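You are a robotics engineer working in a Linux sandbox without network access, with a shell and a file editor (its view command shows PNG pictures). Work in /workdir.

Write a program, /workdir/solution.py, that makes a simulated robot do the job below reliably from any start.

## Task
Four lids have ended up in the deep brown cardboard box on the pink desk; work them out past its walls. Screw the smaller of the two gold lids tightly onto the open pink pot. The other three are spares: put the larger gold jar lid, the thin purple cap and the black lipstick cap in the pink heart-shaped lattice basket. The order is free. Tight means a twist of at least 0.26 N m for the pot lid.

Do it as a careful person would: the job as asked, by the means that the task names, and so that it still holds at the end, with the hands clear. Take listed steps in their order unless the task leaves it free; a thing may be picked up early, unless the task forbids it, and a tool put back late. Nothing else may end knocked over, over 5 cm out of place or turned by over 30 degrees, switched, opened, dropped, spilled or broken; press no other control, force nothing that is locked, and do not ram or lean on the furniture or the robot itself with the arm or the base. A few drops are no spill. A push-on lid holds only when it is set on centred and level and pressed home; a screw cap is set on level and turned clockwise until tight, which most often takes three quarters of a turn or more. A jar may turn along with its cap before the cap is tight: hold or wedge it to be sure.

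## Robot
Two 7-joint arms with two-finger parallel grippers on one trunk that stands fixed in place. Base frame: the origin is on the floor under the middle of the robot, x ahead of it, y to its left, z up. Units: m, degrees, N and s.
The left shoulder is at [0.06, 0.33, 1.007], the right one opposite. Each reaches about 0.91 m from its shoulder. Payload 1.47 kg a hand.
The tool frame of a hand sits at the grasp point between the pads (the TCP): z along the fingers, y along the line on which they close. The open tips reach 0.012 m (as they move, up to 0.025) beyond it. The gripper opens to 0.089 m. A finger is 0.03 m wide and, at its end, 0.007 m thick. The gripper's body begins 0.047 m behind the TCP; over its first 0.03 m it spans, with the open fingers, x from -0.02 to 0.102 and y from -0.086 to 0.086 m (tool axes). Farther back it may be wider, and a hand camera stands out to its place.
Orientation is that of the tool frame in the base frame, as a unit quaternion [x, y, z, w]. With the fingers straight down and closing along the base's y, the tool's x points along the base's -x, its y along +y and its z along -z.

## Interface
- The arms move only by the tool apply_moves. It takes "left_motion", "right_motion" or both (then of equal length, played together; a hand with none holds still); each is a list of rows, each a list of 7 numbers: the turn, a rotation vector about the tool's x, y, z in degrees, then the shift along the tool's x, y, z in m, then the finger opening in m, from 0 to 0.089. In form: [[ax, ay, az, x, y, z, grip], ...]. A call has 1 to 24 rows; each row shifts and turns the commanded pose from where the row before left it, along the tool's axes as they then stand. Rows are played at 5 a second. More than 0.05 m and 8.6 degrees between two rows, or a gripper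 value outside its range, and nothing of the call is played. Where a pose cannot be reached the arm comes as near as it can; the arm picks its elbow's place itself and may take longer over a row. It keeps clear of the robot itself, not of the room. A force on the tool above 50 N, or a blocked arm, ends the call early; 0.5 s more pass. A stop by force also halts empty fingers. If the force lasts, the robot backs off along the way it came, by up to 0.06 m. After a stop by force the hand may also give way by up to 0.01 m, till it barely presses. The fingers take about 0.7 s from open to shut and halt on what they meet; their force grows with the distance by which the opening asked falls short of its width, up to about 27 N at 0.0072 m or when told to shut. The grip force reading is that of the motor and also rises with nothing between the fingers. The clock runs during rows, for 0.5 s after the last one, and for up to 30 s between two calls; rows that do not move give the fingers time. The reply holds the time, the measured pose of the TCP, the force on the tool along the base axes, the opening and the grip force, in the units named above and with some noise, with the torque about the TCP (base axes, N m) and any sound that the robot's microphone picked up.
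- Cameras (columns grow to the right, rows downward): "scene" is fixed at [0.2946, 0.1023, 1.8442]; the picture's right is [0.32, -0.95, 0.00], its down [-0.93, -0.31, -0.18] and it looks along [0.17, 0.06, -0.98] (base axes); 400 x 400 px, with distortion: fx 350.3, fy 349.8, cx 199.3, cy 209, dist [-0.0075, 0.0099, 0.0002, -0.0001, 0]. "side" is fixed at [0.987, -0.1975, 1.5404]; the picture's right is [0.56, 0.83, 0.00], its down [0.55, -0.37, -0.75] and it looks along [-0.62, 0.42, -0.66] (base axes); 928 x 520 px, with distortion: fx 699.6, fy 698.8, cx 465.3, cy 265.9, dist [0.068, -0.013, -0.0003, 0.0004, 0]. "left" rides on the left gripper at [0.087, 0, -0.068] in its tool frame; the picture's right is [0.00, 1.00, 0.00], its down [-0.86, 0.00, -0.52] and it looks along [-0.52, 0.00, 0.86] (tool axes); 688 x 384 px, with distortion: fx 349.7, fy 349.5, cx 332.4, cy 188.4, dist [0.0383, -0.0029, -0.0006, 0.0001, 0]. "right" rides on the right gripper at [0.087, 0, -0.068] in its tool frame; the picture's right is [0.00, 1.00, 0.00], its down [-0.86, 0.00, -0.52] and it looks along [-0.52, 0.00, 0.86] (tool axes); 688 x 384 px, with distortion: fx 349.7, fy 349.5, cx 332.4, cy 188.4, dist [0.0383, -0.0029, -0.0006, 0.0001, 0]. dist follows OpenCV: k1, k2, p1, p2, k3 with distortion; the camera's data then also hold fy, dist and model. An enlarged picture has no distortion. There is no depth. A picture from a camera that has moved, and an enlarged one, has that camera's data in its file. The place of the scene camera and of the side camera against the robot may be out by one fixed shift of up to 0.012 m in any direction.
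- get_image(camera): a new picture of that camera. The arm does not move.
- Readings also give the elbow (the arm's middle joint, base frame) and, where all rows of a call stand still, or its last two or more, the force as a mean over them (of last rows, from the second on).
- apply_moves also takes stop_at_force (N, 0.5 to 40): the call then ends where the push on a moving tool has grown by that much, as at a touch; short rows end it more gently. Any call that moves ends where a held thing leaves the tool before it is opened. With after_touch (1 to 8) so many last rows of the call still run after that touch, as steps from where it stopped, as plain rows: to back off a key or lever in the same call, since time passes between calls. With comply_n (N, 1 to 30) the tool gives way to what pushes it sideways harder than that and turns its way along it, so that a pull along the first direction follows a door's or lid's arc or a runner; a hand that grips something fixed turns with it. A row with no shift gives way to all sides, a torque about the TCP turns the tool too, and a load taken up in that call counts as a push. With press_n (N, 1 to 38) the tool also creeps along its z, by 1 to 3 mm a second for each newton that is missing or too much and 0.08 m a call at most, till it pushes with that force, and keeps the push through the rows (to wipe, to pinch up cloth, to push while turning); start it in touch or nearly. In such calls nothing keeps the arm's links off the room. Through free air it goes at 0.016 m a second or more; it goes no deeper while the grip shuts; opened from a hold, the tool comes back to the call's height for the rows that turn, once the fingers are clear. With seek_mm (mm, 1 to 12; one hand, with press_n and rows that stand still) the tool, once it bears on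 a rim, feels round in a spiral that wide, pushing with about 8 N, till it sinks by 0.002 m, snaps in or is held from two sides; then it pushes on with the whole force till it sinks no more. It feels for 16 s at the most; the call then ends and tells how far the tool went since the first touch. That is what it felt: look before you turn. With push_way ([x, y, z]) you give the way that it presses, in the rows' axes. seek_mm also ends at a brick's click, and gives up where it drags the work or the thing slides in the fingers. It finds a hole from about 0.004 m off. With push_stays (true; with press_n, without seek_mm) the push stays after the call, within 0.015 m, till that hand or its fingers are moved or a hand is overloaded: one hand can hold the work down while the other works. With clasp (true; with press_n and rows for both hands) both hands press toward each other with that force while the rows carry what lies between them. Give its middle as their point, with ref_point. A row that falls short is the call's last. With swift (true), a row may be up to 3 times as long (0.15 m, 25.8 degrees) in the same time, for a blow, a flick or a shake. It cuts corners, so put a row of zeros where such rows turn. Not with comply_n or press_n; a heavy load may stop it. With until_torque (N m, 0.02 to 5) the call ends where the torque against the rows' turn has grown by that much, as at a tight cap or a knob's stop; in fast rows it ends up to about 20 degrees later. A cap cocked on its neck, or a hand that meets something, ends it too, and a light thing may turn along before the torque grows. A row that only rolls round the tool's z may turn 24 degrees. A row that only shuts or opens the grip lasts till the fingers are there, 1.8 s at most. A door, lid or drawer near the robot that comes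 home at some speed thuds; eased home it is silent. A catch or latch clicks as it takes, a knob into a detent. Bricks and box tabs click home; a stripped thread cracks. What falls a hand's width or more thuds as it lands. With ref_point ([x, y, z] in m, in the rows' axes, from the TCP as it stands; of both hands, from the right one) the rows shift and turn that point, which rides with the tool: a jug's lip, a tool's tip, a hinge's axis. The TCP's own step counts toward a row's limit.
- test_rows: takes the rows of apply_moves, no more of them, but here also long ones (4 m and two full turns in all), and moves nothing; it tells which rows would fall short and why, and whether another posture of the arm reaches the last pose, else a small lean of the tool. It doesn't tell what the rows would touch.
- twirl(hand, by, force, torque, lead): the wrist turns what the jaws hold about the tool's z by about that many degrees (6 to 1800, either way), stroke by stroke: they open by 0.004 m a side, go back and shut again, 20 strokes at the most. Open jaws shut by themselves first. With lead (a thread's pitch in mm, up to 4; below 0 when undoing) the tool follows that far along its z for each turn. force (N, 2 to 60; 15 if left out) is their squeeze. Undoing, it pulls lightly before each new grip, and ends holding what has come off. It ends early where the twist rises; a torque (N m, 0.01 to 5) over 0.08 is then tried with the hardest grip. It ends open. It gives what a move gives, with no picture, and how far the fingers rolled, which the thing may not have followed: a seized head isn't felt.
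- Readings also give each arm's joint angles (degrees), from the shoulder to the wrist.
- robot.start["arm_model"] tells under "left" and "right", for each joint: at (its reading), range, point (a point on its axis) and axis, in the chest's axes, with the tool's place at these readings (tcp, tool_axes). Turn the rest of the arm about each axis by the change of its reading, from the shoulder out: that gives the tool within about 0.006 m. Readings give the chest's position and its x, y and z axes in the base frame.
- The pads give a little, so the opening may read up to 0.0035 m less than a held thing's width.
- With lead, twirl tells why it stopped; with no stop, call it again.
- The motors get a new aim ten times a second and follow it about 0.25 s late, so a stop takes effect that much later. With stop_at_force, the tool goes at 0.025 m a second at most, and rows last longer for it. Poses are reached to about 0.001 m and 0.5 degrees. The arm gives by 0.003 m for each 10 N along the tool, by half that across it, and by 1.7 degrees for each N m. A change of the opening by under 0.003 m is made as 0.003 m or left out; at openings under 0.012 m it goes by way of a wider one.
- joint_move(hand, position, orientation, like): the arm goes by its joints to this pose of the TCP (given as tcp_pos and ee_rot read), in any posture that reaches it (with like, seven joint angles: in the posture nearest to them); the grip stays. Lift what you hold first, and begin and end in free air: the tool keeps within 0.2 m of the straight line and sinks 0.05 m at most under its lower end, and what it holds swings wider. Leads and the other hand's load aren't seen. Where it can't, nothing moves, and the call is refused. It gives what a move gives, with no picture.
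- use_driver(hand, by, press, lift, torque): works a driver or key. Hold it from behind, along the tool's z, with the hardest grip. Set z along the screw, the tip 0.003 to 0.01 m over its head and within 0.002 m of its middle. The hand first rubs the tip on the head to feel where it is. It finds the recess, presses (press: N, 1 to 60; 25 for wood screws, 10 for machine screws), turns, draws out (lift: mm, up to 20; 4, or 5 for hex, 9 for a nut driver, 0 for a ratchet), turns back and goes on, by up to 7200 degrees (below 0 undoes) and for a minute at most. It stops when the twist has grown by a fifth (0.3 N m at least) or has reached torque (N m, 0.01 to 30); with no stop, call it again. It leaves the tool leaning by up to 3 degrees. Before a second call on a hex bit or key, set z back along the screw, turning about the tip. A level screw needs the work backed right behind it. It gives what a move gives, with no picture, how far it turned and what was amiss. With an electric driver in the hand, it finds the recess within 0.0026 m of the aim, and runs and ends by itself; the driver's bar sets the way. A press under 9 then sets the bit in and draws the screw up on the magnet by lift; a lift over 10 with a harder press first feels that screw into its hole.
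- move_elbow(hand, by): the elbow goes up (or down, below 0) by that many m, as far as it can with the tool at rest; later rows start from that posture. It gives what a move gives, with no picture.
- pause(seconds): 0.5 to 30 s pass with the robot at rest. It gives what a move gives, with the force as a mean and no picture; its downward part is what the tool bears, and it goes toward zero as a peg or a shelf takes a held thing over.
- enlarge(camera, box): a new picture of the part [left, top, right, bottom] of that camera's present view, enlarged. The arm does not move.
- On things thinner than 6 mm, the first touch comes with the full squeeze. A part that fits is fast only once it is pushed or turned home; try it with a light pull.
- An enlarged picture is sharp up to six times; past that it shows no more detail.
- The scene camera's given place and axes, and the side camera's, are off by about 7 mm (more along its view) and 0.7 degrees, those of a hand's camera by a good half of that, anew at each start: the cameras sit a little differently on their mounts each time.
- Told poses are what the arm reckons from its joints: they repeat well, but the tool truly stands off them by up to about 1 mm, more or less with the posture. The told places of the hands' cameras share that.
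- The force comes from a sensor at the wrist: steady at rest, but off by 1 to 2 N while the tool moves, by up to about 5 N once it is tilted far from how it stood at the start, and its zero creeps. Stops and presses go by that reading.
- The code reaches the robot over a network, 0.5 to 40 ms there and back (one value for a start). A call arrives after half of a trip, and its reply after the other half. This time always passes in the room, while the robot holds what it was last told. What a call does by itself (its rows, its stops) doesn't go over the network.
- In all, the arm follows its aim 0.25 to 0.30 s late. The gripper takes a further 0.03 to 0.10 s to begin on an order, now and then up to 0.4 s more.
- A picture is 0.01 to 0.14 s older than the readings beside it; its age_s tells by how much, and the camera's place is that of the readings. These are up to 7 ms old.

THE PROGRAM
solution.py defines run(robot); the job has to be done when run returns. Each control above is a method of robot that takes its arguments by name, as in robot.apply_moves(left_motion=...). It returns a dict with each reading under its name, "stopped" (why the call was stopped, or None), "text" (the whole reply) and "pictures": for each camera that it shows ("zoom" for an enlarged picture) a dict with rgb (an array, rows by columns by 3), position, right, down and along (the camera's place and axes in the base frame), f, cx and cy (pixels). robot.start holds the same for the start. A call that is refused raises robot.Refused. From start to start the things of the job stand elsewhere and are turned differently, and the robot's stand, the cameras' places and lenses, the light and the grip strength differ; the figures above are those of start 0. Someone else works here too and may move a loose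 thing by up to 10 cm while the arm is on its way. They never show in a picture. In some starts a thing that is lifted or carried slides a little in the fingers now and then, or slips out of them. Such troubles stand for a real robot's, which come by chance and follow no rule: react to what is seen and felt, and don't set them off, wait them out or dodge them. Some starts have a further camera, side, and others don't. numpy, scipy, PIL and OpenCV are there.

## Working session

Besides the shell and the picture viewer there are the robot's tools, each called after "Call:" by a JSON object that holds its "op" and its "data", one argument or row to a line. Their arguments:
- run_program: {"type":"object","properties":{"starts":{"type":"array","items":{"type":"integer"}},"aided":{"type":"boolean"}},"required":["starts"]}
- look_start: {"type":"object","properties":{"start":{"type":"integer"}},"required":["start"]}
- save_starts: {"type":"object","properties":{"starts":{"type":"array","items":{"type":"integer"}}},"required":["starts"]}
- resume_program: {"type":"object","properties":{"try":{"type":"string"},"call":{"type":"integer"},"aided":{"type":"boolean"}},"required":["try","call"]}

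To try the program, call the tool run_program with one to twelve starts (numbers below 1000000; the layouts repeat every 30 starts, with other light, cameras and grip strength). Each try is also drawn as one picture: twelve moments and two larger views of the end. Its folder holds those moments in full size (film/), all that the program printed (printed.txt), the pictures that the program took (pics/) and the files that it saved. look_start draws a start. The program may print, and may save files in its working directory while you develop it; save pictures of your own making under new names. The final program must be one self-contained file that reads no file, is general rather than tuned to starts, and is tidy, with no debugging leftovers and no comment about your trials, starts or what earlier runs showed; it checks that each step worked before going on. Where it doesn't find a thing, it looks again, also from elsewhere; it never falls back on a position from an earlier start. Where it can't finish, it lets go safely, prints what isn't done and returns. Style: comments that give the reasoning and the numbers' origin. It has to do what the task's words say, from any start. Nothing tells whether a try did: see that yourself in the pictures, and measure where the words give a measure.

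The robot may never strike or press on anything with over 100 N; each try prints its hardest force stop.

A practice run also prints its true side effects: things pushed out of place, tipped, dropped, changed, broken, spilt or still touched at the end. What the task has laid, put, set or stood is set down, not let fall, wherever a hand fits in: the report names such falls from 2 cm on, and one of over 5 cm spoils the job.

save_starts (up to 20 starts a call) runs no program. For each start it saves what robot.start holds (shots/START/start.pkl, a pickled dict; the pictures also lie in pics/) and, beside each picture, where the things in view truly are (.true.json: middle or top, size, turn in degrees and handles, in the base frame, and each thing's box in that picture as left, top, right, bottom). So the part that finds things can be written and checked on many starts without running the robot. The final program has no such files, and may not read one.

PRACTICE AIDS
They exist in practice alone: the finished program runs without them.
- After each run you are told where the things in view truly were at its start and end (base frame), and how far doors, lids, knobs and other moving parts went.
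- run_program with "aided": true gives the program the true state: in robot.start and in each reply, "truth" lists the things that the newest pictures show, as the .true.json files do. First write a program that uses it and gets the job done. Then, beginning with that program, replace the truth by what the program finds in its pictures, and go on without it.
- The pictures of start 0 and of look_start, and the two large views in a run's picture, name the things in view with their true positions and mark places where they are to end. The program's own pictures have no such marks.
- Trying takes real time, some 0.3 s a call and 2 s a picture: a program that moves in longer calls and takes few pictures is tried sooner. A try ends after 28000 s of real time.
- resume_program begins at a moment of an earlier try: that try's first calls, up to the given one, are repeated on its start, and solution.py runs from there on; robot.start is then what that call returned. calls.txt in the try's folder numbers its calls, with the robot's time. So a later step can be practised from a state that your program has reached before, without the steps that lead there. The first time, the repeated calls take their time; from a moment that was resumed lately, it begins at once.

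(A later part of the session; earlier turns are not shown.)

```bash
cd /workdir; sed -n 350,362p solution.py; echo ......; sed -n 612,905p solution.py
```

```text
        return cv2.dilate(hue + np.maximum(shade - np.log(70), 0) / 2, disc(5))  # without the seams between two colours
    if kind == "gold":  # card is nearly as yellow, but darker; a highlight washes the yellow out, but outshines card
        yellow = np.clip(-bluish, 0, 1)
        shine = 0.45 * np.maximum(green - np.log(20), 0) * yellow + 1.2 * np.clip(green - np.log(170), 0, 2 * yellow)
        glare = np.clip((cv2.GaussianBlur(rgb, (0, 0), 0.8).min(-1) - 235.0) / 15, 0, 1)
        return bluish + 1.0 - shine - 0.5 * glare
    if kind == "brown":
        return np.hypot(reddish - 0.22, np.maximum(bluish + 0.4, 0))
    if kind == "purple":  # both ratios grow on its shaded side
        return np.hypot(np.maximum(np.abs(reddish - 0.45 * bluish) - 0.1, 0), np.minimum(bluish - 0.5, 0))
    if kind == "white":
        return np.hypot(np.hypot(reddish - 0.03, bluish + 0.08), 0.5 * np.minimum(green - np.log(130), 0))
    if kind == "desk":  # glare fades its pink toward white; no shadow on it is as dark as its image in black gloss
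......


# ---------------------------------------------------------------------------- planning
# The hand comes down and goes up vertically and all obstacles stand on the desk, so a plan only
# needs checking at its lowest pose. Each merit counts in metres of room round the hand.

AMPLE = 0.012       # more room than this is no better: the pictures place things to about 2 mm
PAD_HALF = 0.016    # half a finger's width
FLOOR_GAP = 0.003   # left under the shut fingertips
LID_TILT = 32.0     # at this slant the jar lid is 7 mm narrower than the basket, and hangs down to its floor
SLACK = 0.06        # the furthest that a thing is moved to make room round it
SLIDE_SHARE = 0.72  # a lid under the fingertips goes this much of their way
MAX_ROLL = 0.02     # a stroke: should the cap jam, the box is not dragged far
POT_TILT = 28.0     # lets the holding hand reach the pot from the side and still stay above the desk
LIFT = 0.03         # from here up, the fingers on the pot lid can turn beside the box's wall
TWIST_RANGE = 40.0  # a snug lid is tight within about 20 degrees


@dataclass
class Plan:
    pos: np.ndarray
    rot: np.ndarray
    room: float = AMPLE
    way: object = None  # how the step goes on from there
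    width: float = 0.0  # of what comes between the pads


def best_choice(merit, *ranges):
    """The values within their ranges that have the most merit: the best of a crowd breed the next crowd.
    Steps as from one of them to another follow the narrow ridges that tight places make."""
    low, high = np.array(ranges, float).T
    random = np.random.default_rng(0)
    choices = random.uniform(low, high, (1500, len(low)))
    for spread in np.geomspace(0.15, 0.003, 16):
        best = choices[np.argsort(-merit(*choices.T))[:20]]
        steps = np.vstack([random.normal(0, spread, (100, len(low))) * (high - low),
                           0.7 * (random.choice(best, 100) - random.choice(best, 100))])
        choices = np.vstack([best, np.clip(random.choice(best, 200) + steps, low, high)])
    return choices[merit(*choices.T).argmax()]


def room(pos, rot, shape, obstacles):
    """For each tool pose, the smallest gap between the shape's points and the obstacles."""
    points = pos[..., None, :] + shape @ np.swapaxes(rot, -1, -2)
    gaps = np.full(points.shape[:-1], AMPLE)
    for obstacle in obstacles:
        low = points[..., 2] < obstacle.top + AMPLE
        gaps[low] = np.minimum(gaps[low], obstacle.gap(points[low]))
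    return gaps.min(-1)


def worth(gap, needed=0.003):
    """Room that is needed counts five times."""
    return gap - 4 * np.maximum(needed - gap, 0)


def opening_for(width):
    """Little play round a lid, which lies near walls; more round a cap, which a brush would topple."""
    return min(width + (0.024 if width < 0.03 else 0.013), FULL_OPENING)


def release_opening(width):
    return min(width + 0.007, FULL_OPENING)


def pad_point(rot, opening, across, beside=0.0):
    """From the TCP to a point on the fingertips' end."""
    return rotate(rot, linkage(opening)[1] * Z + np.multiply.outer(across, X) + np.multiply.outer(beside, Y))


def low_side(rot, axis):
    """-1 to 1: which way along this tool axis is downhill, if it slopes by 5 degrees or more."""
    return np.clip(-rot[..., 2, axis] / np.sin(np.radians(5)), -1, 1)


def in_line(cap, yaw, by_ends):
    """Of the two yaws at which the fingers shut across a lying cap, or on its ends, the one that `yaw` picks."""
    return bearing(cap.axes[:, 2]) + 180 * np.round(yaw / 180) + 90 * by_ends


def grasp_pose(thing, width, yaw, lean, aside):
    """The fingers shut level. On a cap they may be set `aside`, to keep off a wall."""
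    if thing.lying:
        yaw = in_line(thing, yaw, width == thing.length)
    rot, middle = hand_rotation(yaw, lean), thing.centre + np.multiply.outer(aside, np.ones(3)) * heading(yaw)
    if not thing.low:  # by its top 15 mm, which keeps the hand high at the basket
        return middle + (thing.length / 2 - 0.008) * Z - rot @ ((linkage(width)[1] - 0.007) * Z), rot
    # The pads' lowest corners go almost to the floor, and 3 mm past the line on which they meet the thing.
    pos = middle - pad_point(rot, width, (PAD_HALF - 0.0035) * low_side(rot, 0))
    floor = 2 * thing.centre[2] - thing.top
    pos[..., 2] = floor + FLOOR_GAP - pad_point(rot, width, PAD_HALF * low_side(rot, 0))[..., 2]
    return pos, rot


def cover(cap, width, pos, rot):
    """How far the pads reach over a lying cap's axis, or over the upper half of its ends."""
    if width == cap.length:
        spots = cap.centre + cap.radius / 2 * Z
    else:
        spots = cap.centre + np.outer([-0.3, -0.15, 0, 0.15, 0.3], cap.length * cap.axes[:, 2])
    x, _, z = np.moveaxis((spots - pos[:, None]) @ rot, -1, 0)
    return np.minimum(PAD_HALF - np.abs(x), linkage(width)[1] - z).max(-1)


def sliding_cost(thing, way, obstacles):
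    """What speaks against sliding a thing: the distance, and what it would brush or run into."""
    places = [thing.centre + share * way for share in (0.4, 0.7, 1)]
    gap = np.min([room(place, thing.axes, thing.surface(), obstacles) for place in places], axis=0)
    return 0.05 * np.linalg.norm(way, axis=1) + np.maximum(0.008 - gap, 0) + 5 * np.maximum(-0.002 - gap, 0)


def plan_grasp(arm, thing, obstacles, leans, slack=0.0):
    """`leans` holds the least, the best and the most lean with which the thing can be put down again.
    With `slack` the plan's way tells where to move it first: a lid slides any way, a lying cap only rolls."""
    def shift(x, y):
        return np.multiply.outer(x, np.cross(Z, thing.axes[:, 2])) if thing.lying else np.stack([x, y, 0 * x], -1)

    def gap(width, pos, rot):
        return room(pos, rot, hand_shape(opening_for(width)), obstacles)

    def merit(width, x, y, yaw, lean, aside):
        pos, rot = grasp_pose(thing, width, yaw, lean, aside)
        way = shift(x, y)
        cost = (0.0003 * np.abs(lean - leans[1]) + (0.05 if thing.lying else 0.5) * np.abs(aside)
                + arm.strain(pos + way, rot))
        if thing.lying:  # across it the hand stays narrower, and goes deeper into the basket
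            cost += 10 * np.maximum(0.004 - cover(thing, width, pos, rot), 0) + 0.05 * width
        if slack:
            cost += sliding_cost(thing, way, obstacles)
        return worth(gap(width, pos + way, rot)) - cost

    furthest = 0.0 if thing.flat else 0.03 if thing.lying else 0.01
    ranges = (-slack, slack), (-slack, slack), (-90, 270), leans[::2], (-furthest, furthest)
    choices = [(width, best_choice(functools.partial(merit, width), *ranges))
               for width in [thing.width] + [thing.length] * bool(thing.lying)]
    width, (x, y, *angles) = max(choices, key=lambda choice: merit(choice[0], *choice[1][:, None])[0])
    pos, rot = grasp_pose(thing, width, *angles)
    return Plan(pos + shift(x, y), rot, gap(width, pos + shift(x, y), rot), shift(x, y), width)


def stroke_room(pos, rot, way, obstacles):
    return np.min([room(pos + share * way, rot, hand_shape(0.0), obstacles) for share in (0, 0.5, 1)], axis=0)


def plan_slide(arm, lid, way, obstacles):
    """How to set the shut fingertips' lowest corner on a lid so that they stay on it and clear of the rest."""
    way = way / SLIDE_SHARE

    def pose(x, y, yaw, lean):
        rot = hand_rotation(yaw, lean)
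        contact = at_height(lid.centre, lid.top) + np.stack([x, y, 0 * x], -1)
        return contact - pad_point(rot, 0.0, PAD_HALF * low_side(rot, 0)), rot

    def merit(x, y, yaw, lean):
        pos, rot = pose(x, y, yaw, lean)
        slip = (1 - SLIDE_SHARE) * way
        off_middle = np.maximum(np.hypot(x, y), np.hypot(x + slip[0], y + slip[1]))
        return (worth(stroke_room(pos, rot, way, obstacles)) - 0.0002 * lean - 0.1 * off_middle
                - np.maximum(off_middle - lid.radius + 0.01, 0) - arm.strain(pos, rot) - arm.strain(pos + way, rot))

    pos, rot = pose(*best_choice(merit, (-0.025, 0.025), (-0.025, 0.025), (-90, 270), (0, 35)))
    return Plan(pos, rot, stroke_room(pos, rot, way, obstacles), way)


def plan_roll(arm, cap, way, obstacles):
    """A lying cap grips the card too well to slide, so it is rolled under the shut fingertips' long edge.
    It goes half of their way, and the stroke ends when it has fallen back to their rear corner."""
    def stroke(along, start, yaw, lean, roll):
        yaw = in_line(cap, yaw, True)
        rot = hand_rotation(yaw, lean, roll)
        edge = rot[..., 0] * np.sign(rot[..., 0] @ way)[..., None]
        contact = cap.centre + np.multiply.outer(along, cap.axes[:, 2]) - cap.radius * hand_rotation(yaw, lean)[..., 2]
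        pos = contact - start[..., None] * edge - pad_point(rot, 0.0, 0.0, 0.007 * low_side(rot, 1))
        rolled = np.minimum(start + PAD_HALF + 0.002, min(np.linalg.norm(way), MAX_ROLL))
        return pos, rot, rolled[..., None] * (unit(way) + edge)

    def merit(along, start, yaw, lean, roll):
        pos, rot, path = stroke(along, start, yaw, lean, roll)
        gap = stroke_room(pos, rot, path, obstacles)
        return (0.2 * gap - 4 * np.maximum(0.003 - gap, 0) + 0.3 * np.linalg.norm(path, axis=1) - 0.1 * np.abs(along)
                - 0.02 * np.abs(start) - 0.0001 * (np.abs(lean) + np.abs(roll)) - arm.strain(pos, rot))

    inner = cap.length / 2 - 0.005
    choice = best_choice(merit, (-inner, inner), (0.003 - PAD_HALF, 0.01), (-90, 270), (-22, 22), (-30, 30))
    pos, rot, path = (part[0] for part in stroke(*choice[:, None]))
    return Plan(pos, rot, stroke_room(pos, rot, path, obstacles), path)


def plan_setting_down(arm, place, obstacles):
    """How to set the held thing down at a place on the desk, leaning as it was taken."""
    hold = arm.hold

    def pose(yaw):
        rot = turn(Z, yaw) @ hold.origin[1]
        pos = place - rot @ hold.offset
        pos[..., 2] = place[2] - (hold.shape() @ hold.origin[1][2]).min()
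        return pos, rot

    def gap(pos, rot):
        return room(pos, rot, hand_shape(release_opening(hold.width)), obstacles)

    def merit(yaw):
        return gap(*pose(yaw)) - arm.strain(*pose(yaw)) - 1e-6 * np.abs(yaw)

    pos, rot = pose(*best_choice(merit, (-180, 180)))
    return Plan(pos, rot, gap(pos, rot))


def plan_stowing(arm, basket, others):
    """How to set the held thing down in the basket: as low as the hand fits in, and a cap upright."""
    hold = arm.hold
    # The camera stays on the robot's side, where it has been looking for anything in the way.
    square = bearing(basket.axes[:, 0])
    square -= 180 * np.round((square - bearing(basket.centre - arm.shoulder)) / 180)
    hand = hand_shape(release_opening(hold.width))

    def pose(x, y, height, yaw, lean, roll):
        rot = hand_rotation(square + yaw, lean, roll)
        pos = basket.centre + np.stack([x, y, 0 * x], -1) @ turn(Z, square).T - rot @ hold.offset
        lowest = (rot[..., 2, :] @ hold.shape().T).min(-1)
        pos[..., 2] = basket.centre[2] + basket.FLOOR + np.maximum(height, 0) - lowest
        return pos, rot

    def gap(pos, rot):
        return room(pos, rot, np.vstack([hand, hold.shape()]), [basket] + others)

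    def merit(x, y, height, yaw, lean, roll):
        pos, rot = pose(x, y, height, yaw, lean, roll)
        if hold.thing.flat:  # toward one end, which leaves the floor at the other for the caps
            fault = 0.3 * np.abs(y - 0.015)
        else:
            upright = np.abs(rot[:, 2] @ hold.axes[:, 2])
            fault = 0.0 if abs(hold.axes[2, 2]) < 0.7 else 0.0001 * np.degrees(np.arccos(np.minimum(upright, 1)))
        cost = 0.1 * np.maximum(height, 0) + fault + arm.strain(pos, rot)
        return worth(np.minimum(gap(pos, rot), 0.003), 0.001) - cost

    pos, rot = pose(*best_choice(merit, (-0.03, 0.03), (-0.06, 0.06), (-0.03, 0.04), (-15, 15), (-20, 15), (-12, 12)))
    return Plan(pos, rot, gap(pos, rot))


def plan_stroke(arm, lid, pos, obstacles):
    """The longest clockwise turn of the upright hand at `pos` that its last joint allows and that takes no
    knuckle near the box. Gives the plan for its start and its length in degrees."""
    step = 10
    rots = hand_rotation(bearing(pos - arm.shoulder) - 180 - np.arange(-145, 146, step))
    gaps = room(pos, rots, hand_shape(opening_for(lid.width)), obstacles) - arm.stretch(pos, rots)
    runs, _ = ndimage.label(gaps >= min(0.005, gaps.max() - 0.001))
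    free = np.flatnonzero(runs == np.bincount(runs)[1:].argmax() + 1)
    return Plan(pos, rots[free[0]], gaps[free[0]], step * (len(free) - 1))


def plan_tightening(turner, holder, pot, pos, obstacles):
    """The turner lifts the pot by its lid and leans away; the holder takes its body from the side, camera up.
    Gives the turner's plan on the standing pot; its way holds the plans of both hands in the air."""
    foot = pot.centre - pot.length / 2 * Z
    above_foot = pos[2] - foot[2]
    side = np.sign(holder.shoulder[1] - turner.shoulder[1])
    open_hand, shut_hand = hand_shape(opening_for(pot.width)), hand_shape(pot.width)
    # Far out, the holder's hand is nearly in line with its forearm, and to point it aside winds up the wrist.
    aside_cost = 0.0001 + 0.006 * max(apart(foot, holder.shoulder) - 0.55, 0)

    def poses(toward, camera, back):
        tip_over = turn(heading(toward - 90), POT_TILT)
        axis, out = tip_over @ Z, rotate(tip_over, heading(toward))
        base = foot + 0.025 * Z - np.multiply.outer(back, X)  # low, so that a slip does no harm
        # The holder's pads reach from 4 mm under the foot to 9 mm under the lid, and 7 mm past the pot's axis.
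        return ((base + above_foot * axis, tip_over @ hand_rotation(toward + camera)),
                (base + 0.012 * axis + 0.010 * out, np.stack([axis, np.cross(axis, out), -out], -1)))

    def gap(toward, camera, back, spin):
        (turn_pos, turn_rot), holding = poses(toward, camera, back)
        return np.min([room(pos, hand_rotation(toward + camera + spin), open_hand, obstacles),
                       room(pos + LIFT * Z, hand_rotation(toward + camera + spin / 2), shut_hand, obstacles),
                       room(turn_pos, turn_rot, shut_hand, obstacles),
                       room(turn_pos, turn_rot @ turn(Z, TWIST_RANGE), shut_hand, obstacles),
                       room(*holding, open_hand, obstacles)], axis=0)

    def merit(toward, camera, back, spin):
        turning, (hold_pos, hold_rot) = poses(toward, camera, back)
        # Pointing straight away from its shoulder keeps the holder's elbow up, but its wrist must not come too near.
        cramp = np.maximum(0.33 - apart(hold_pos - holder.wrist_back * hold_rot[..., 2], holder.shoulder), 0)
        least = gap(toward, camera, back, spin)
        return (least - 5 * np.maximum(0.005 - least, 0) - 0.4 * back - 2 * cramp**2 - 0.00002 * np.abs(spin)
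                - aside_cost * np.abs(wrap(toward - bearing(holder.shoulder - foot)))
                - turner.strain(pos + LIFT * Z, hand_rotation(toward + camera + spin))
                - turner.strain(*turning) - holder.strain(hold_pos, hold_rot))

    # All through the twist the turner's camera points away from the holder's to within 55 degrees.
    choice = best_choice(merit, sorted((85 * side, 135 * side)), (TWIST_RANGE - 55, 55), (0, 0.025), (-70, 70))
    toward, camera, _, spin = choice
    return Plan(pos, hand_rotation(toward + camera + spin), gap(*choice), [Plan(*pose) for pose in poses(*choice[:3])])


# ---------------------------------------------------------------------------- one arm
```

```bash
cd /workdir; sed -n 905,1392p solution.py
```

```text
# ---------------------------------------------------------------------------- one arm

MAX_ROWS = 24
TOUCH = 3.0  # N: just over the 1 to 2 N by which the force reading is off while the tool moves
# The hand camera in the tool frame: its place, and its right, down and viewing axes as columns.
CAMERA_PLACE = np.array([0.087, 0.0, -0.068])
CAMERA_AXES = np.array([[0.0, -0.856, -0.517], [1.0, 0.0, 0.0], [0.0, -0.517, 0.856]])


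class Setback(Exception):
    """A step did not work out. The hands are made safe, and it is tried again from a new look."""


class Impasse(Setback):
    """Trying again would not help."""


@dataclass
class Hold:
    """A thing in the fingers, with its centre and its axes in the tool frame."""

    thing: Cylinder
    offset: np.ndarray
    axes: np.ndarray
    width: float
    origin: tuple = None  # the tool pose at which it was taken

    def shape(self):
        return self.offset + self.thing.surface() @ self.axes.T


def blend(start, goal, spin, step, step_degrees):
    """Poses along a straight line. The tool's z swings over directly, which keeps the wrist within reach,
    while the hand spins round it by `spin`, which may be the long way."""
    (pos_a, rot_a), (pos_b, rot_b) = start, goal
    swing = swing_between(rot_a, rot_b)
    angle = np.hypot(spin, np.degrees(np.linalg.norm(swing)))
    count = int(max(np.linalg.norm(pos_b - pos_a) / step, angle / step_degrees)) + 1
    return [(pos_a + s * (pos_b - pos_a), Rotation.from_rotvec(s * swing).as_matrix() @ rot_a @ turn(Z, s * spin))
            for s in np.arange(1, count + 1) / count]


class Arm:
    def __init__(self, robot, readings, name):
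        self.robot, self.readings, self.name = robot, readings, name
        model = robot.start["arm_model"][name]
        joints, along = np.array(model["point"]), np.array(model["tool_axes"][2])
        self.shoulder = joints[0] + robot.start["chest position"]
        self.span = np.linalg.norm(joints[3] - joints[0]) + np.linalg.norm(joints[5] - joints[3])
        self.wrist_back = (model["tcp"] - joints[5]) @ along
        self.wrist_aside = np.linalg.norm(np.cross(model["tcp"] - joints[5], along))
        self.roll_sign = np.sign(model["axis"][6] @ along)
        self.grip = FULL_OPENING
        self.hold = None
        self.mount, self.cast = np.zeros(6), None  # its camera's errors of place and of colour
        self.failed = []  # tool poses that proved blocked or out of reach

    def read(self, what):
        return np.array(self.readings[f"{self.name}_{what}"])

    @property
    def pos(self):
        return self.read("tcp_pos")

    @property
    def rot(self):
        return Rotation.from_quat(self.read("ee_rot")).as_matrix()

    def stretch(self, pos, rot):
        """By how much a tool pose takes the arm nearer than 2 cm to its full length."""
        along = rot[..., 2]
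        wrist = pos - self.wrist_back * along - self.shoulder
        needed = np.hypot(np.linalg.norm(np.cross(wrist, along), axis=-1) - self.wrist_aside, (wrist * along).sum(-1))
        return np.maximum(needed - self.span + 0.02, 0)

    def reaches(self, point):
        """Whether the upright hand can take something there."""
        return self.stretch(point + 0.02 * Z, FINGERS_DOWN) < 0.015

    def above(self, pos, rot, height):
        """The place at this height over a tool pose, drawn in toward the shoulder if it is out of reach."""
        high = at_height(pos, max(height, pos[2]))
        return high - 1.2 * self.stretch(high, rot) * heading(bearing(high - self.shoulder))

    def strain(self, pos, rot):
        """What speaks against a tool pose: a stretched arm, a last joint near its end, a like pose that has failed."""
        stretch, roll = self.stretch(pos, rot), self.roll(pos, rot)
        strain = (25 * stretch**2 + 10 * np.maximum(stretch - 0.012, 0)
                  + 0.00002 * np.maximum(np.abs(roll) - 110, 0) + 0.0002 * np.maximum(roll - 180, 0))
        for old_pos, old_rot in self.failed:
            strain = strain + 0.01 * (apart(pos, old_pos) < 0.02) * np.maximum(1 - angle_between(rot, old_rot) / 30, 0)
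        return strain

    def rows(self, poses):
        rows = []
        for (pos_a, rot_a), (pos_b, rot_b) in zip([(self.pos, self.rot)] + poses, poses):
            spin = Rotation.from_matrix(rot_a.T @ rot_b).as_rotvec(degrees=True)
            rows.append([*spin.tolist(), *(rot_a.T @ (pos_b - pos_a)).tolist(), float(self.grip)])
        return rows

    def still(self, count):
        return [[0.0] * 6 + [float(self.grip)]] * count

    def play(self, rows, **options):
        """Tells whether a stop that was asked for ended the rows; any other stop is a setback."""
        for first in range(0, len(rows), MAX_ROWS):
            motion = {self.name + "_motion": rows[first:first + MAX_ROWS]}
            self.readings.update(self.robot.apply_moves(**motion, **options))
            self.check_hold()
            if "asked" in (self.readings["stopped"] or ""):
                return True
            if self.readings["stopped"]:
                raise Setback(self.readings["stopped"])
        return False

    def grips(self, width):
        """The pads give by up to 3.5 mm."""
        return -0.005 < self.read("gripper_width") - width < 0.003

    def check_hold(self):
        if self.hold:
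            thing = self.hold.thing
            thing.centre = self.pos + self.rot @ self.hold.offset
            if not self.grips(self.hold.width):
                self.hold = thing.upturned = None
                raise Setback(f"the {thing.name} slipped out of the fingers")

    def load(self):
        """The downward pull on the hand at rest. The mean over a second is steady to 0.05 N, one reading to 0.3 N."""
        self.play(self.still(6))
        return -self.read("mean force")[2]

        self.grip, self.hold = opening, None
        self.play(self.still(3))

    def glide(self, pos, rot=None, step=0.03, **options):
        """A short straight move."""
        rot = self.rot if rot is None else rot
        poses = blend((self.pos, self.rot), (pos, rot), spin_between(self.rot, rot), step, 8.0)
        return self.play(self.rows(poses) + self.still(2), **options)

    def roll(self, pos, rot):
        """About what the last joint reads at a pose: 0 with the camera on the hand's far side."""
        return 25 + wrap(self.roll_sign * (bearing(pos - self.shoulder) - bearing(rot[..., 1]) - 90) - 25)

    def legs(self, stops):
        """(start, goal, spin) for each stop. Past 150 degrees either way the arm spares its last joint by
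        swinging the elbow: inward at the upper end, outward and into the room at the lower one. So each
        turn goes the way round that keeps the joint between -155 and 205 degrees."""
        start, joint = (self.pos, self.rot), self.read("joint angles")[6]
        legs, roll = [], joint + wrap(self.roll(*start) - joint)
        for goal in stops:
            spin, new_roll = spin_between(start[1], goal[1]), self.roll(*goal)
            sweep = wrap(bearing(goal[0] - self.shoulder) - bearing(start[0] - self.shoulder))
            if abs(spin) > 1:
                spin += 360 * round((self.roll_sign * (new_roll - roll) - sweep - spin) / 360)
            legs.append((start, goal, spin))
            start, roll = goal, roll + self.roll_sign * (sweep + spin)
        return legs

    def raise_elbow(self):
        self.readings.update(self.robot.move_elbow(hand=self.name, by=0.15))

    def travel(self, pos, rot, height, then=()):
        """Go up to `height`, over and down to a pose, if the arm can also go on from there to the poses `then`.
        Tells whether it could."""
        elbow = self.read("elbow") - self.shoulder
        outward = elbow @ heading(bearing(self.pos - self.shoulder) + 90) * np.sign(self.shoulder[1])
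        if outward > 0.1 or elbow[2] < 0.05:  # turns of the hand let the elbow drift
            self.raise_elbow()
        stops = [(self.above(self.pos, self.rot, height), self.rot)] if self.pos[2] < height - 0.003 else []
        stops += [(self.above(pos, rot, height), rot)] * bool(pos[2] < height - 0.003) + [(pos, rot)]
        legs = self.legs(stops + list(then))
        trial = self.rows([pose for leg in legs for pose in blend(*leg, 1.0, 60.0)])
        if self.robot.test_rows(**{self.name + "_motion": trial}).get(self.name + " hand would fall short"):
            return False
        self.play(self.rows([pose for leg in legs[:len(stops)] for pose in blend(*leg, 0.04, 8.0)]) + self.still(1))
        return np.linalg.norm(self.pos - pos) < 0.006

    def park(self):
        """High in front of its own shoulder, where it is out of the other arm's way and off the desk."""
        place = self.shoulder + [0.28, 0.0, 0.19]
        if np.linalg.norm(self.pos - place) > 0.01:
            self.travel(place, hand_rotation(180), self.shoulder[2])

    def look(self):
        """A picture without the parts that the fingers and what they hold cover."""
        picture = Picture(self.robot.get_image(camera=self.name)["pictures"][self.name], self.cast).correct(self.mount)
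        finger = finger_shape(round(float(self.read("gripper_width")), 3))
        for shape in [finger, finger * [1, -1, 1]] + ([self.hold.shape()] if self.hold else []):
            picture.hide(self.pos + shape @ self.rot.T)
        return picture

    def view(self, target, distance, height, side=0.0, slant=0.0):
        """A picture with the target in its middle, or None if that is out of reach. The camera rides on the
        hand's far side, which leans the wrist toward the robot; for a far target it leans further.
        A load hides the picture's lower half, so then the target is put in the middle of the upper one."""
        out = bearing(target - self.shoulder)
        for back in (0, 10, 20, 30, 40):
            axes = turn(heading(out - 90), back) @ turn(Z, out + side) @ turn(Y, slant) @ np.c_[-Y, -X, -Z]
            rot = Rotation.from_matrix(axes @ turn(X, -14 * bool(self.hold)) @ CAMERA_AXES.T).as_matrix()
            pos = target - distance * axes[:, 2] - rot @ CAMERA_PLACE
            pos[2] = max(pos[2], height - 0.02)
            if self.strain(pos, rot) < 0.015 and self.travel(pos, rot, height):
                return self.look()
        return None


# ---------------------------------------------------------------------------- what is on the desk

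SEEN = 0.5          # true outlines score 0.55 to 0.95, chance ones up to 0.45
SURE = 0.6          # chance ones of black or gold score up to 0.55 among the other things on the desk
CLEAR = 0.7         # no wrong pose of the right thing scores this much from above
BASKET_SEEN = 0.3   # its true edges score 0.35 to 0.6, chance ones up to 0.27
STILL_THERE = 0.6   # this share of those scores is enough at the very place where a thing was before
SEAT_DEPTH = 0.007  # the lid drops this far over the pot's neck before the threads meet


class DeskTop:
    """The desk as the first pictures show it. As an obstacle it stands for the other things on it. Their height
    is a guess, so the hand keeps off them by choice, but never gives up because of them."""

    STEP, CELLS = 0.005, 241

    def __init__(self, pictures, box):
        foot = box.centre - box.length / 2 * Z
        points = level_grid(foot, self.STEP * (self.CELLS // 2), self.STEP)
        self.origin, self.top = points[0], foot[2] + 0.035
        self.pictures = [picture.split(np.vstack([box.rim(), box.rim() - box.length * Z]))[1] for picture in pictures]
        bare = coloured(self.pictures, "desk", points, 0.08) | (box.inset(points) > -0.02)
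        bare = ndimage.binary_closing(bare.reshape(self.CELLS, -1), np.ones((3, 3)))  # over its trim line
        parts, _ = ndimage.label(bare)
        bare = parts == parts[self.CELLS // 2, self.CELLS // 2]
        hull = cv2.convexHull(cv2.findNonZero(bare.astype(np.uint8)))
        self.extent = cv2.fillConvexPoly(np.zeros(bare.shape), hull, 1)
        self.distances = (ndimage.distance_transform_edt(bare) - ndimage.distance_transform_edt(~bare)) * self.STEP

    def lookup(self, table, points):
        cells = (points - self.origin)[..., 1::-1].reshape(-1, 2) / self.STEP
        return ndimage.map_coordinates(table, cells.T, order=1).reshape(points.shape[:-1])

    def bears(self, points):
        return self.lookup(self.extent, points) > 0.5

    def was_plain(self, points):
        """Whether at least three of the pictures show these points, all with nothing but desk behind them."""
        unlike = np.array([picture.sample("desk", picture.pixels(points)) for picture in self.pictures])
        return ((unlike < 0.08).sum(0) >= 3) & ~(unlike >= 0.08).any(0)

    def free(self, points):
        """The level distance from the nearest edge or other thing; below zero on one."""
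        return self.lookup(self.distances, points)

    def gap(self, points):
        gap = outside(self.free(points), points[..., 2] - self.top)
        return np.maximum(gap, 0.03 * gap)


class Desk:
    """Where things are, kept up to date from the hands' cameras."""

    def __init__(self, robot):
        self.robot, self.readings = robot, dict(robot.start)
        self.arms = [Arm(robot, self.readings, name) for name in ("left", "right")]
        self.box, self.basket = Box(), Basket()
        self.pot = Cylinder("pot", "white", 0.060, 0.044, coloured_width=0.047)
        self.pot_lid = Cylinder("pot lid", "gold", 0.061, 0.014)
        self.jar_lid = Cylinder("jar lid", "gold", 0.082, 0.014)
        self.caps = [Cylinder("purple cap", "purple", 0.016, 0.059), Cylinder("lipstick cap", "black", 0.022, 0.042)]
        self.things = [self.box, self.basket, self.pot, self.pot_lid, self.jar_lid, *self.caps]
        self.top = self.level = None  # the desk top's map and its z
        self.lid_on_pot = False

    @property
    def clear_height(self):
        """A TCP height from which fingers and load pass over all that stands on the desk."""
        return self.level + 0.23

    def other(self, arm):
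        return self.arms[arm is self.arms[0]]

    def nearest(self, point):
        return min(self.arms, key=lambda arm: apart(arm.shoulder, point))

    @property
    def basket_arm(self):
        return self.arms[0] if self.basket.axes is None else self.nearest(self.basket.centre)

    def known(self, *but):
        return [thing for thing in self.things if thing.axes is not None and thing not in but]

    def in_basket(self, points):
        return self.basket.axes is not None and self.basket.inset(points) > 0

    def round(self, thing):
        """What is in the way of a hand at this thing."""
        on_bare_desk = self.box.inset(thing.centre) < 0 < self.top.free(thing.centre)
        others = [Walls(other, thing.centre) if isinstance(other, Container) else other for other in self.known(thing)]
        return others + [self.top] * bool(on_bare_desk)

    def felt(self, thing, height):
        """A touch a little off the expected height corrects the desk's level; higher up, the thing lies on another."""
        on_floor = height < 0.005
        self.level += height * on_floor
        for moved in self.known() if on_floor else [thing]:
            moved.centre = moved.centre + height * Z

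    def bare_place(self):
        """The middle of a patch of plain desk that both arms can reach."""
        points = level_grid(at_height(self.box.centre, self.level), 0.3, 0.005)
        free = [-thing.inset(points) if isinstance(thing, Container) else thing.gap(points) for thing in self.known()]
        free = np.minimum(np.min(np.array(free) - 0.02, axis=0), self.top.free(points)).clip(max=0.07)
        return points[np.argmax(free - sum(arm.stretch(points + 0.03 * Z, FINGERS_DOWN) for arm in self.arms) / 2)]

    def places(self, thing, middle, reach):
        """Points round `middle` on whatever would bear the thing there."""
        points = level_grid(at_height(middle, self.level), reach, 0.004)
        for base in self.known(thing):
            if isinstance(base, Container):
                points[base.inset(points) > 0, 2] += base.FLOOR
            elif base is self.pot or base.flat and base.radius > thing.radius and thing is not self.pot:
                points[apart(points, base.centre) < base.radius, 2] = base.top - SEAT_DEPTH * (base is self.pot)
        if thing is self.pot_lid and self.lid_on_pot:  # the two may have been moved together
            return np.vstack([points, points[points[:, 2] == self.level] + (self.pot.length - SEAT_DEPTH) * Z])
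        return points

    def settle(self, thing, axes):
        """Note where a thing that was let go comes to rest: on its end or its side, on what lies under it."""
        upright = thing.flat or abs(axes[2, 2]) > 0.7
        rise = thing.length / 2 if upright else thing.radius
        put(thing, np.r_[self.places(thing, thing.centre, 0)[-1] + rise * Z, bearing(axes[:, 2]), 90 * (not upright)])

    def spot(self, picture, thing, middle, reach):
        """The best pose of a lid, a cap or the pot, and its score. What is in the box only shows through its top."""
        through, rest = picture.split(self.box.rim())
        pose, score = None, 0.0
        if thing.axes is not None:
            pose, score = spot_again([through if self.box.inset(thing.centre) > 0 else rest], thing)
            if score > CLEAR:
                return pose, score
            if score > SEEN * STILL_THERE:
                middle, reach = thing.centre, 0.04
        places = self.places(thing, middle, reach)
        fresh = spot_cylinder([through], thing, places[self.box.inset(places) > 0])
        if fresh[1] <= SEEN:
            fresh = self.spot_outside(rest, thing, places[(self.box.inset(places) < 0) & self.top.bears(places)])
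        return fresh if fresh[1] > max(SEEN, score + 0.05) else (pose, score)

    def spot_outside(self, picture, thing, places):
        """Other things on the desk have gold and black patches too, and the basket has dark corners, so those
        colours have to score more. On the open desk the black cap also has to be seen from steeply above, and
        to be no part of something else: desk shows all round it, or showed at first where it is now."""
        def on_its_own(spines):
            ring = spines.mean(1, keepdims=True) + (thing.length / 2 + 0.007) * heading(np.arange(0, 360, 15))
            ringed = (picture.sample("desk", picture.pixels(ring)) < 0.08).mean(1) > 0.85
            return ringed | self.top.was_plain(spines).all(1)

        black = thing.colour == "black"
        if black:
            steep = apart(places, picture.place) < 0.6 * (picture.place[2] - self.level)
            places = places[self.in_basket(places) | steep & on_its_own(places[:, None] + thing.radius * Z)]
        pose, score = spot_cylinder([picture], thing, places)
        if pose is None:
            return pose, score
        stowed = thing is not self.pot_lid and self.in_basket(pose[:3])
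        if black:
            spine = pose[:3] + np.outer([-0.3, 0, 0.3], thing.length * pose_axes(pose)[:, 2])
            believed = score > SURE and (stowed or on_its_own(spine[None])[0])
        else:
            believed = score > SURE or stowed or thing.colour != "gold"
        return (pose, score) if believed else (None, 0.0)

    def see(self, picture, thing, middle, reach):
        """Look for a thing within `reach` of a point, and note its place if it shows."""
        if thing is self.basket:
            needed, (pose, score) = BASKET_SEEN, spot_basket(picture, thing, at_height(middle, self.level), reach)
        elif thing is self.box:
            middles = level_grid(at_height(middle, self.level + thing.length / 2), reach, 0.015)
            needed, (pose, score) = CLEAR, spot_box([picture], thing, middles, [0.008, 0.008, 0, 4, 0], 0.0002)
        else:
            needed, (pose, score) = SEEN, self.spot(picture, thing, middle, reach)
        if score <= needed:  # if it is partly hidden, the older place is the better one
            return score > needed * STILL_THERE and thing.axes is not None and apart(pose, thing.centre) < 0.007
        put(thing, pose)
        if thing is self.pot_lid:
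            self.lid_on_pot = pose[2] > self.level + self.pot.length - SEAT_DEPTH
            if self.lid_on_pot:
                put(self.pot, np.r_[pose[:2], self.level + self.pot.length / 2, 0, 0])
        return True

    def view(self, arm, target, distance=0.28, **angles):
        self.other(arm).park()
        return arm.view(at_height(target, self.level + 0.045), distance, self.clear_height, **angles)

    def survey(self):
        """Find the box, measure each hand camera's errors over it, and take a first look at everything."""
        pictures = [Picture(data) for data in self.robot.start["pictures"].values()]
        box_pose = self.find_box(pictures)
        put(self.box, box_pose)
        self.level = box_pose[2] - self.box.length / 2
        views = self.calibrate([self.look_round(arm) for arm in self.arms])
        box_pose, _ = climb(functools.partial(outline_score, views, self.box), box_pose, [0.008, 0.008, 0.008, 4, 0])
        put(self.box, box_pose)
        self.level = box_pose[2] - self.box.length / 2
        self.top = DeskTop(views, self.box)
        for thing in (self.jar_lid, self.pot_lid, *self.caps, self.pot):
            reach = 0.4 if thing is self.pot else 0.12
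            pose, score = best_of([self.spot(picture, thing, self.box.centre, reach) for picture in views])
            if score > SEEN:
                put(thing, pose)

    def find_box(self, pictures):
        """Anywhere in front of the robot, at any usual table height; the arms may be hiding it at first."""
        middles = np.vstack([level_grid(np.array([0.6, 0, z]), 0.6, 0.025) for z in np.arange(0.66, 1.0, 0.04)])
        ring = 0.2 * heading(np.arange(0, 360, 30)) - self.box.length / 2 * Z  # much of it is the pink desk
        for _ in range(3):
            brown = middles[coloured(pictures, "brown", middles, 0.2)]
            on_desk = brown[coloured(pictures, "pink", brown[:, None] + ring, 0.1).mean(1) > 0.3]
            pose, score = spot_box(pictures, self.box, on_desk, [0.016, 0.016, 0.016, 8, 0], 0.004)
            if score > 0.28:
                return pose
            for arm in self.arms:
                arm.park()
            cameras = self.robot.start["pictures"]
            pictures = [Picture(self.robot.get_image(camera=name)["pictures"][name]) for name in cameras]
        raise Setback("no camera shows the box")

    def look_round(self, arm):
        """Views of one patch from many sides fix most of the mount's error, views of other patches the rest."""
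        aside = 0.1 * np.sign(arm.shoulder[1]) * Y
        patch = self.box.centre + aside
        views = [self.view(arm, self.box.centre)]
        views += [self.view(arm, patch, 0.34, side=side, slant=slant)
                  for side, slant in ((-70, -15), (-70, 25), (0, 0), (70, 25), (70, -15))]
        views = [picture for picture in views + [self.view(arm, patch + aside - 0.1 * X, 0.3)] if picture]
        if len(views) < 4:
            raise Setback(f"the {arm.name} camera cannot be brought over the desk")
        return views

    def calibrate(self, views):
        """Note each hand camera's errors from its views, and give all the views corrected."""
        for arm, own, mount in zip(self.arms, views, mounting_errors(views, at_height(self.box.centre, self.level))):
            arm.mount, arm.cast = mount, np.median([picture.cast for picture in own], axis=0)
            for picture in own:
                picture.correct(mount).cast = arm.cast
        return sum(views, [])

    def look_for(self, arm, thing, looks):
        """Try (arm, place, distance, side, slant) looks until the thing shows; note its neighbours' places too."""
        for looker, place, distance, side, slant in looks:
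            picture = self.view(looker, place, distance, side=side, slant=slant)
            if picture is None:
                continue
            if thing is not self.box and apart(self.box.centre, place) < 0.16:
                self.see(picture, self.box, self.box.centre, 0.12)
            if not self.see(picture, thing, place, 0.3):
                continue
            if distance > 0.3 or apart(thing.centre, place) > 0.05:  # only believed if it also shows from right above
                place, thing.axes = thing.centre, None
                picture = self.view(arm, place) or self.view(self.other(arm), place) or picture
                if not self.see(picture, thing, place, 0.04):
                    continue
            for other in self.known(thing, self.box):
                if apart(other.centre, place) < 0.16 and not (other is self.pot and self.lid_on_pot):
                    self.see(picture, other, other.centre, 0.12)
            return True
        return False

    def revisit(self, arm, thing):
        """Look at a thing's last place from above; glare or a wall may hide it, so then from two other sides."""
        angles = (0, 0), (70, 20), (-70, 20)
        return self.look_for(arm, thing, [(arm, thing.centre, 0.28, side, slant) for side, slant in angles])

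    def locate(self, arm, thing):
        """Look at a thing, and search the desk for it if it is gone."""
        if thing.centre is not None and self.revisit(arm, thing):
            return
        thing.axes = None
        places = [] if thing is self.basket else [base.centre for base in self.known() if isinstance(base, Container)]
        places += [self.box.centre + [x, y, 0] for y in (0.25, 0, -0.2) for x in (0.12, -0.12)]
        if not self.look_for(arm, thing, [(self.nearest(place), place, 0.36, side, slant)
                                          for place in places for side, slant in ((0, 0), (60, 20))]):
            raise Impasse(f"the {thing.name} is not to be seen on the desk")


# ---------------------------------------------------------------------------- the job
```

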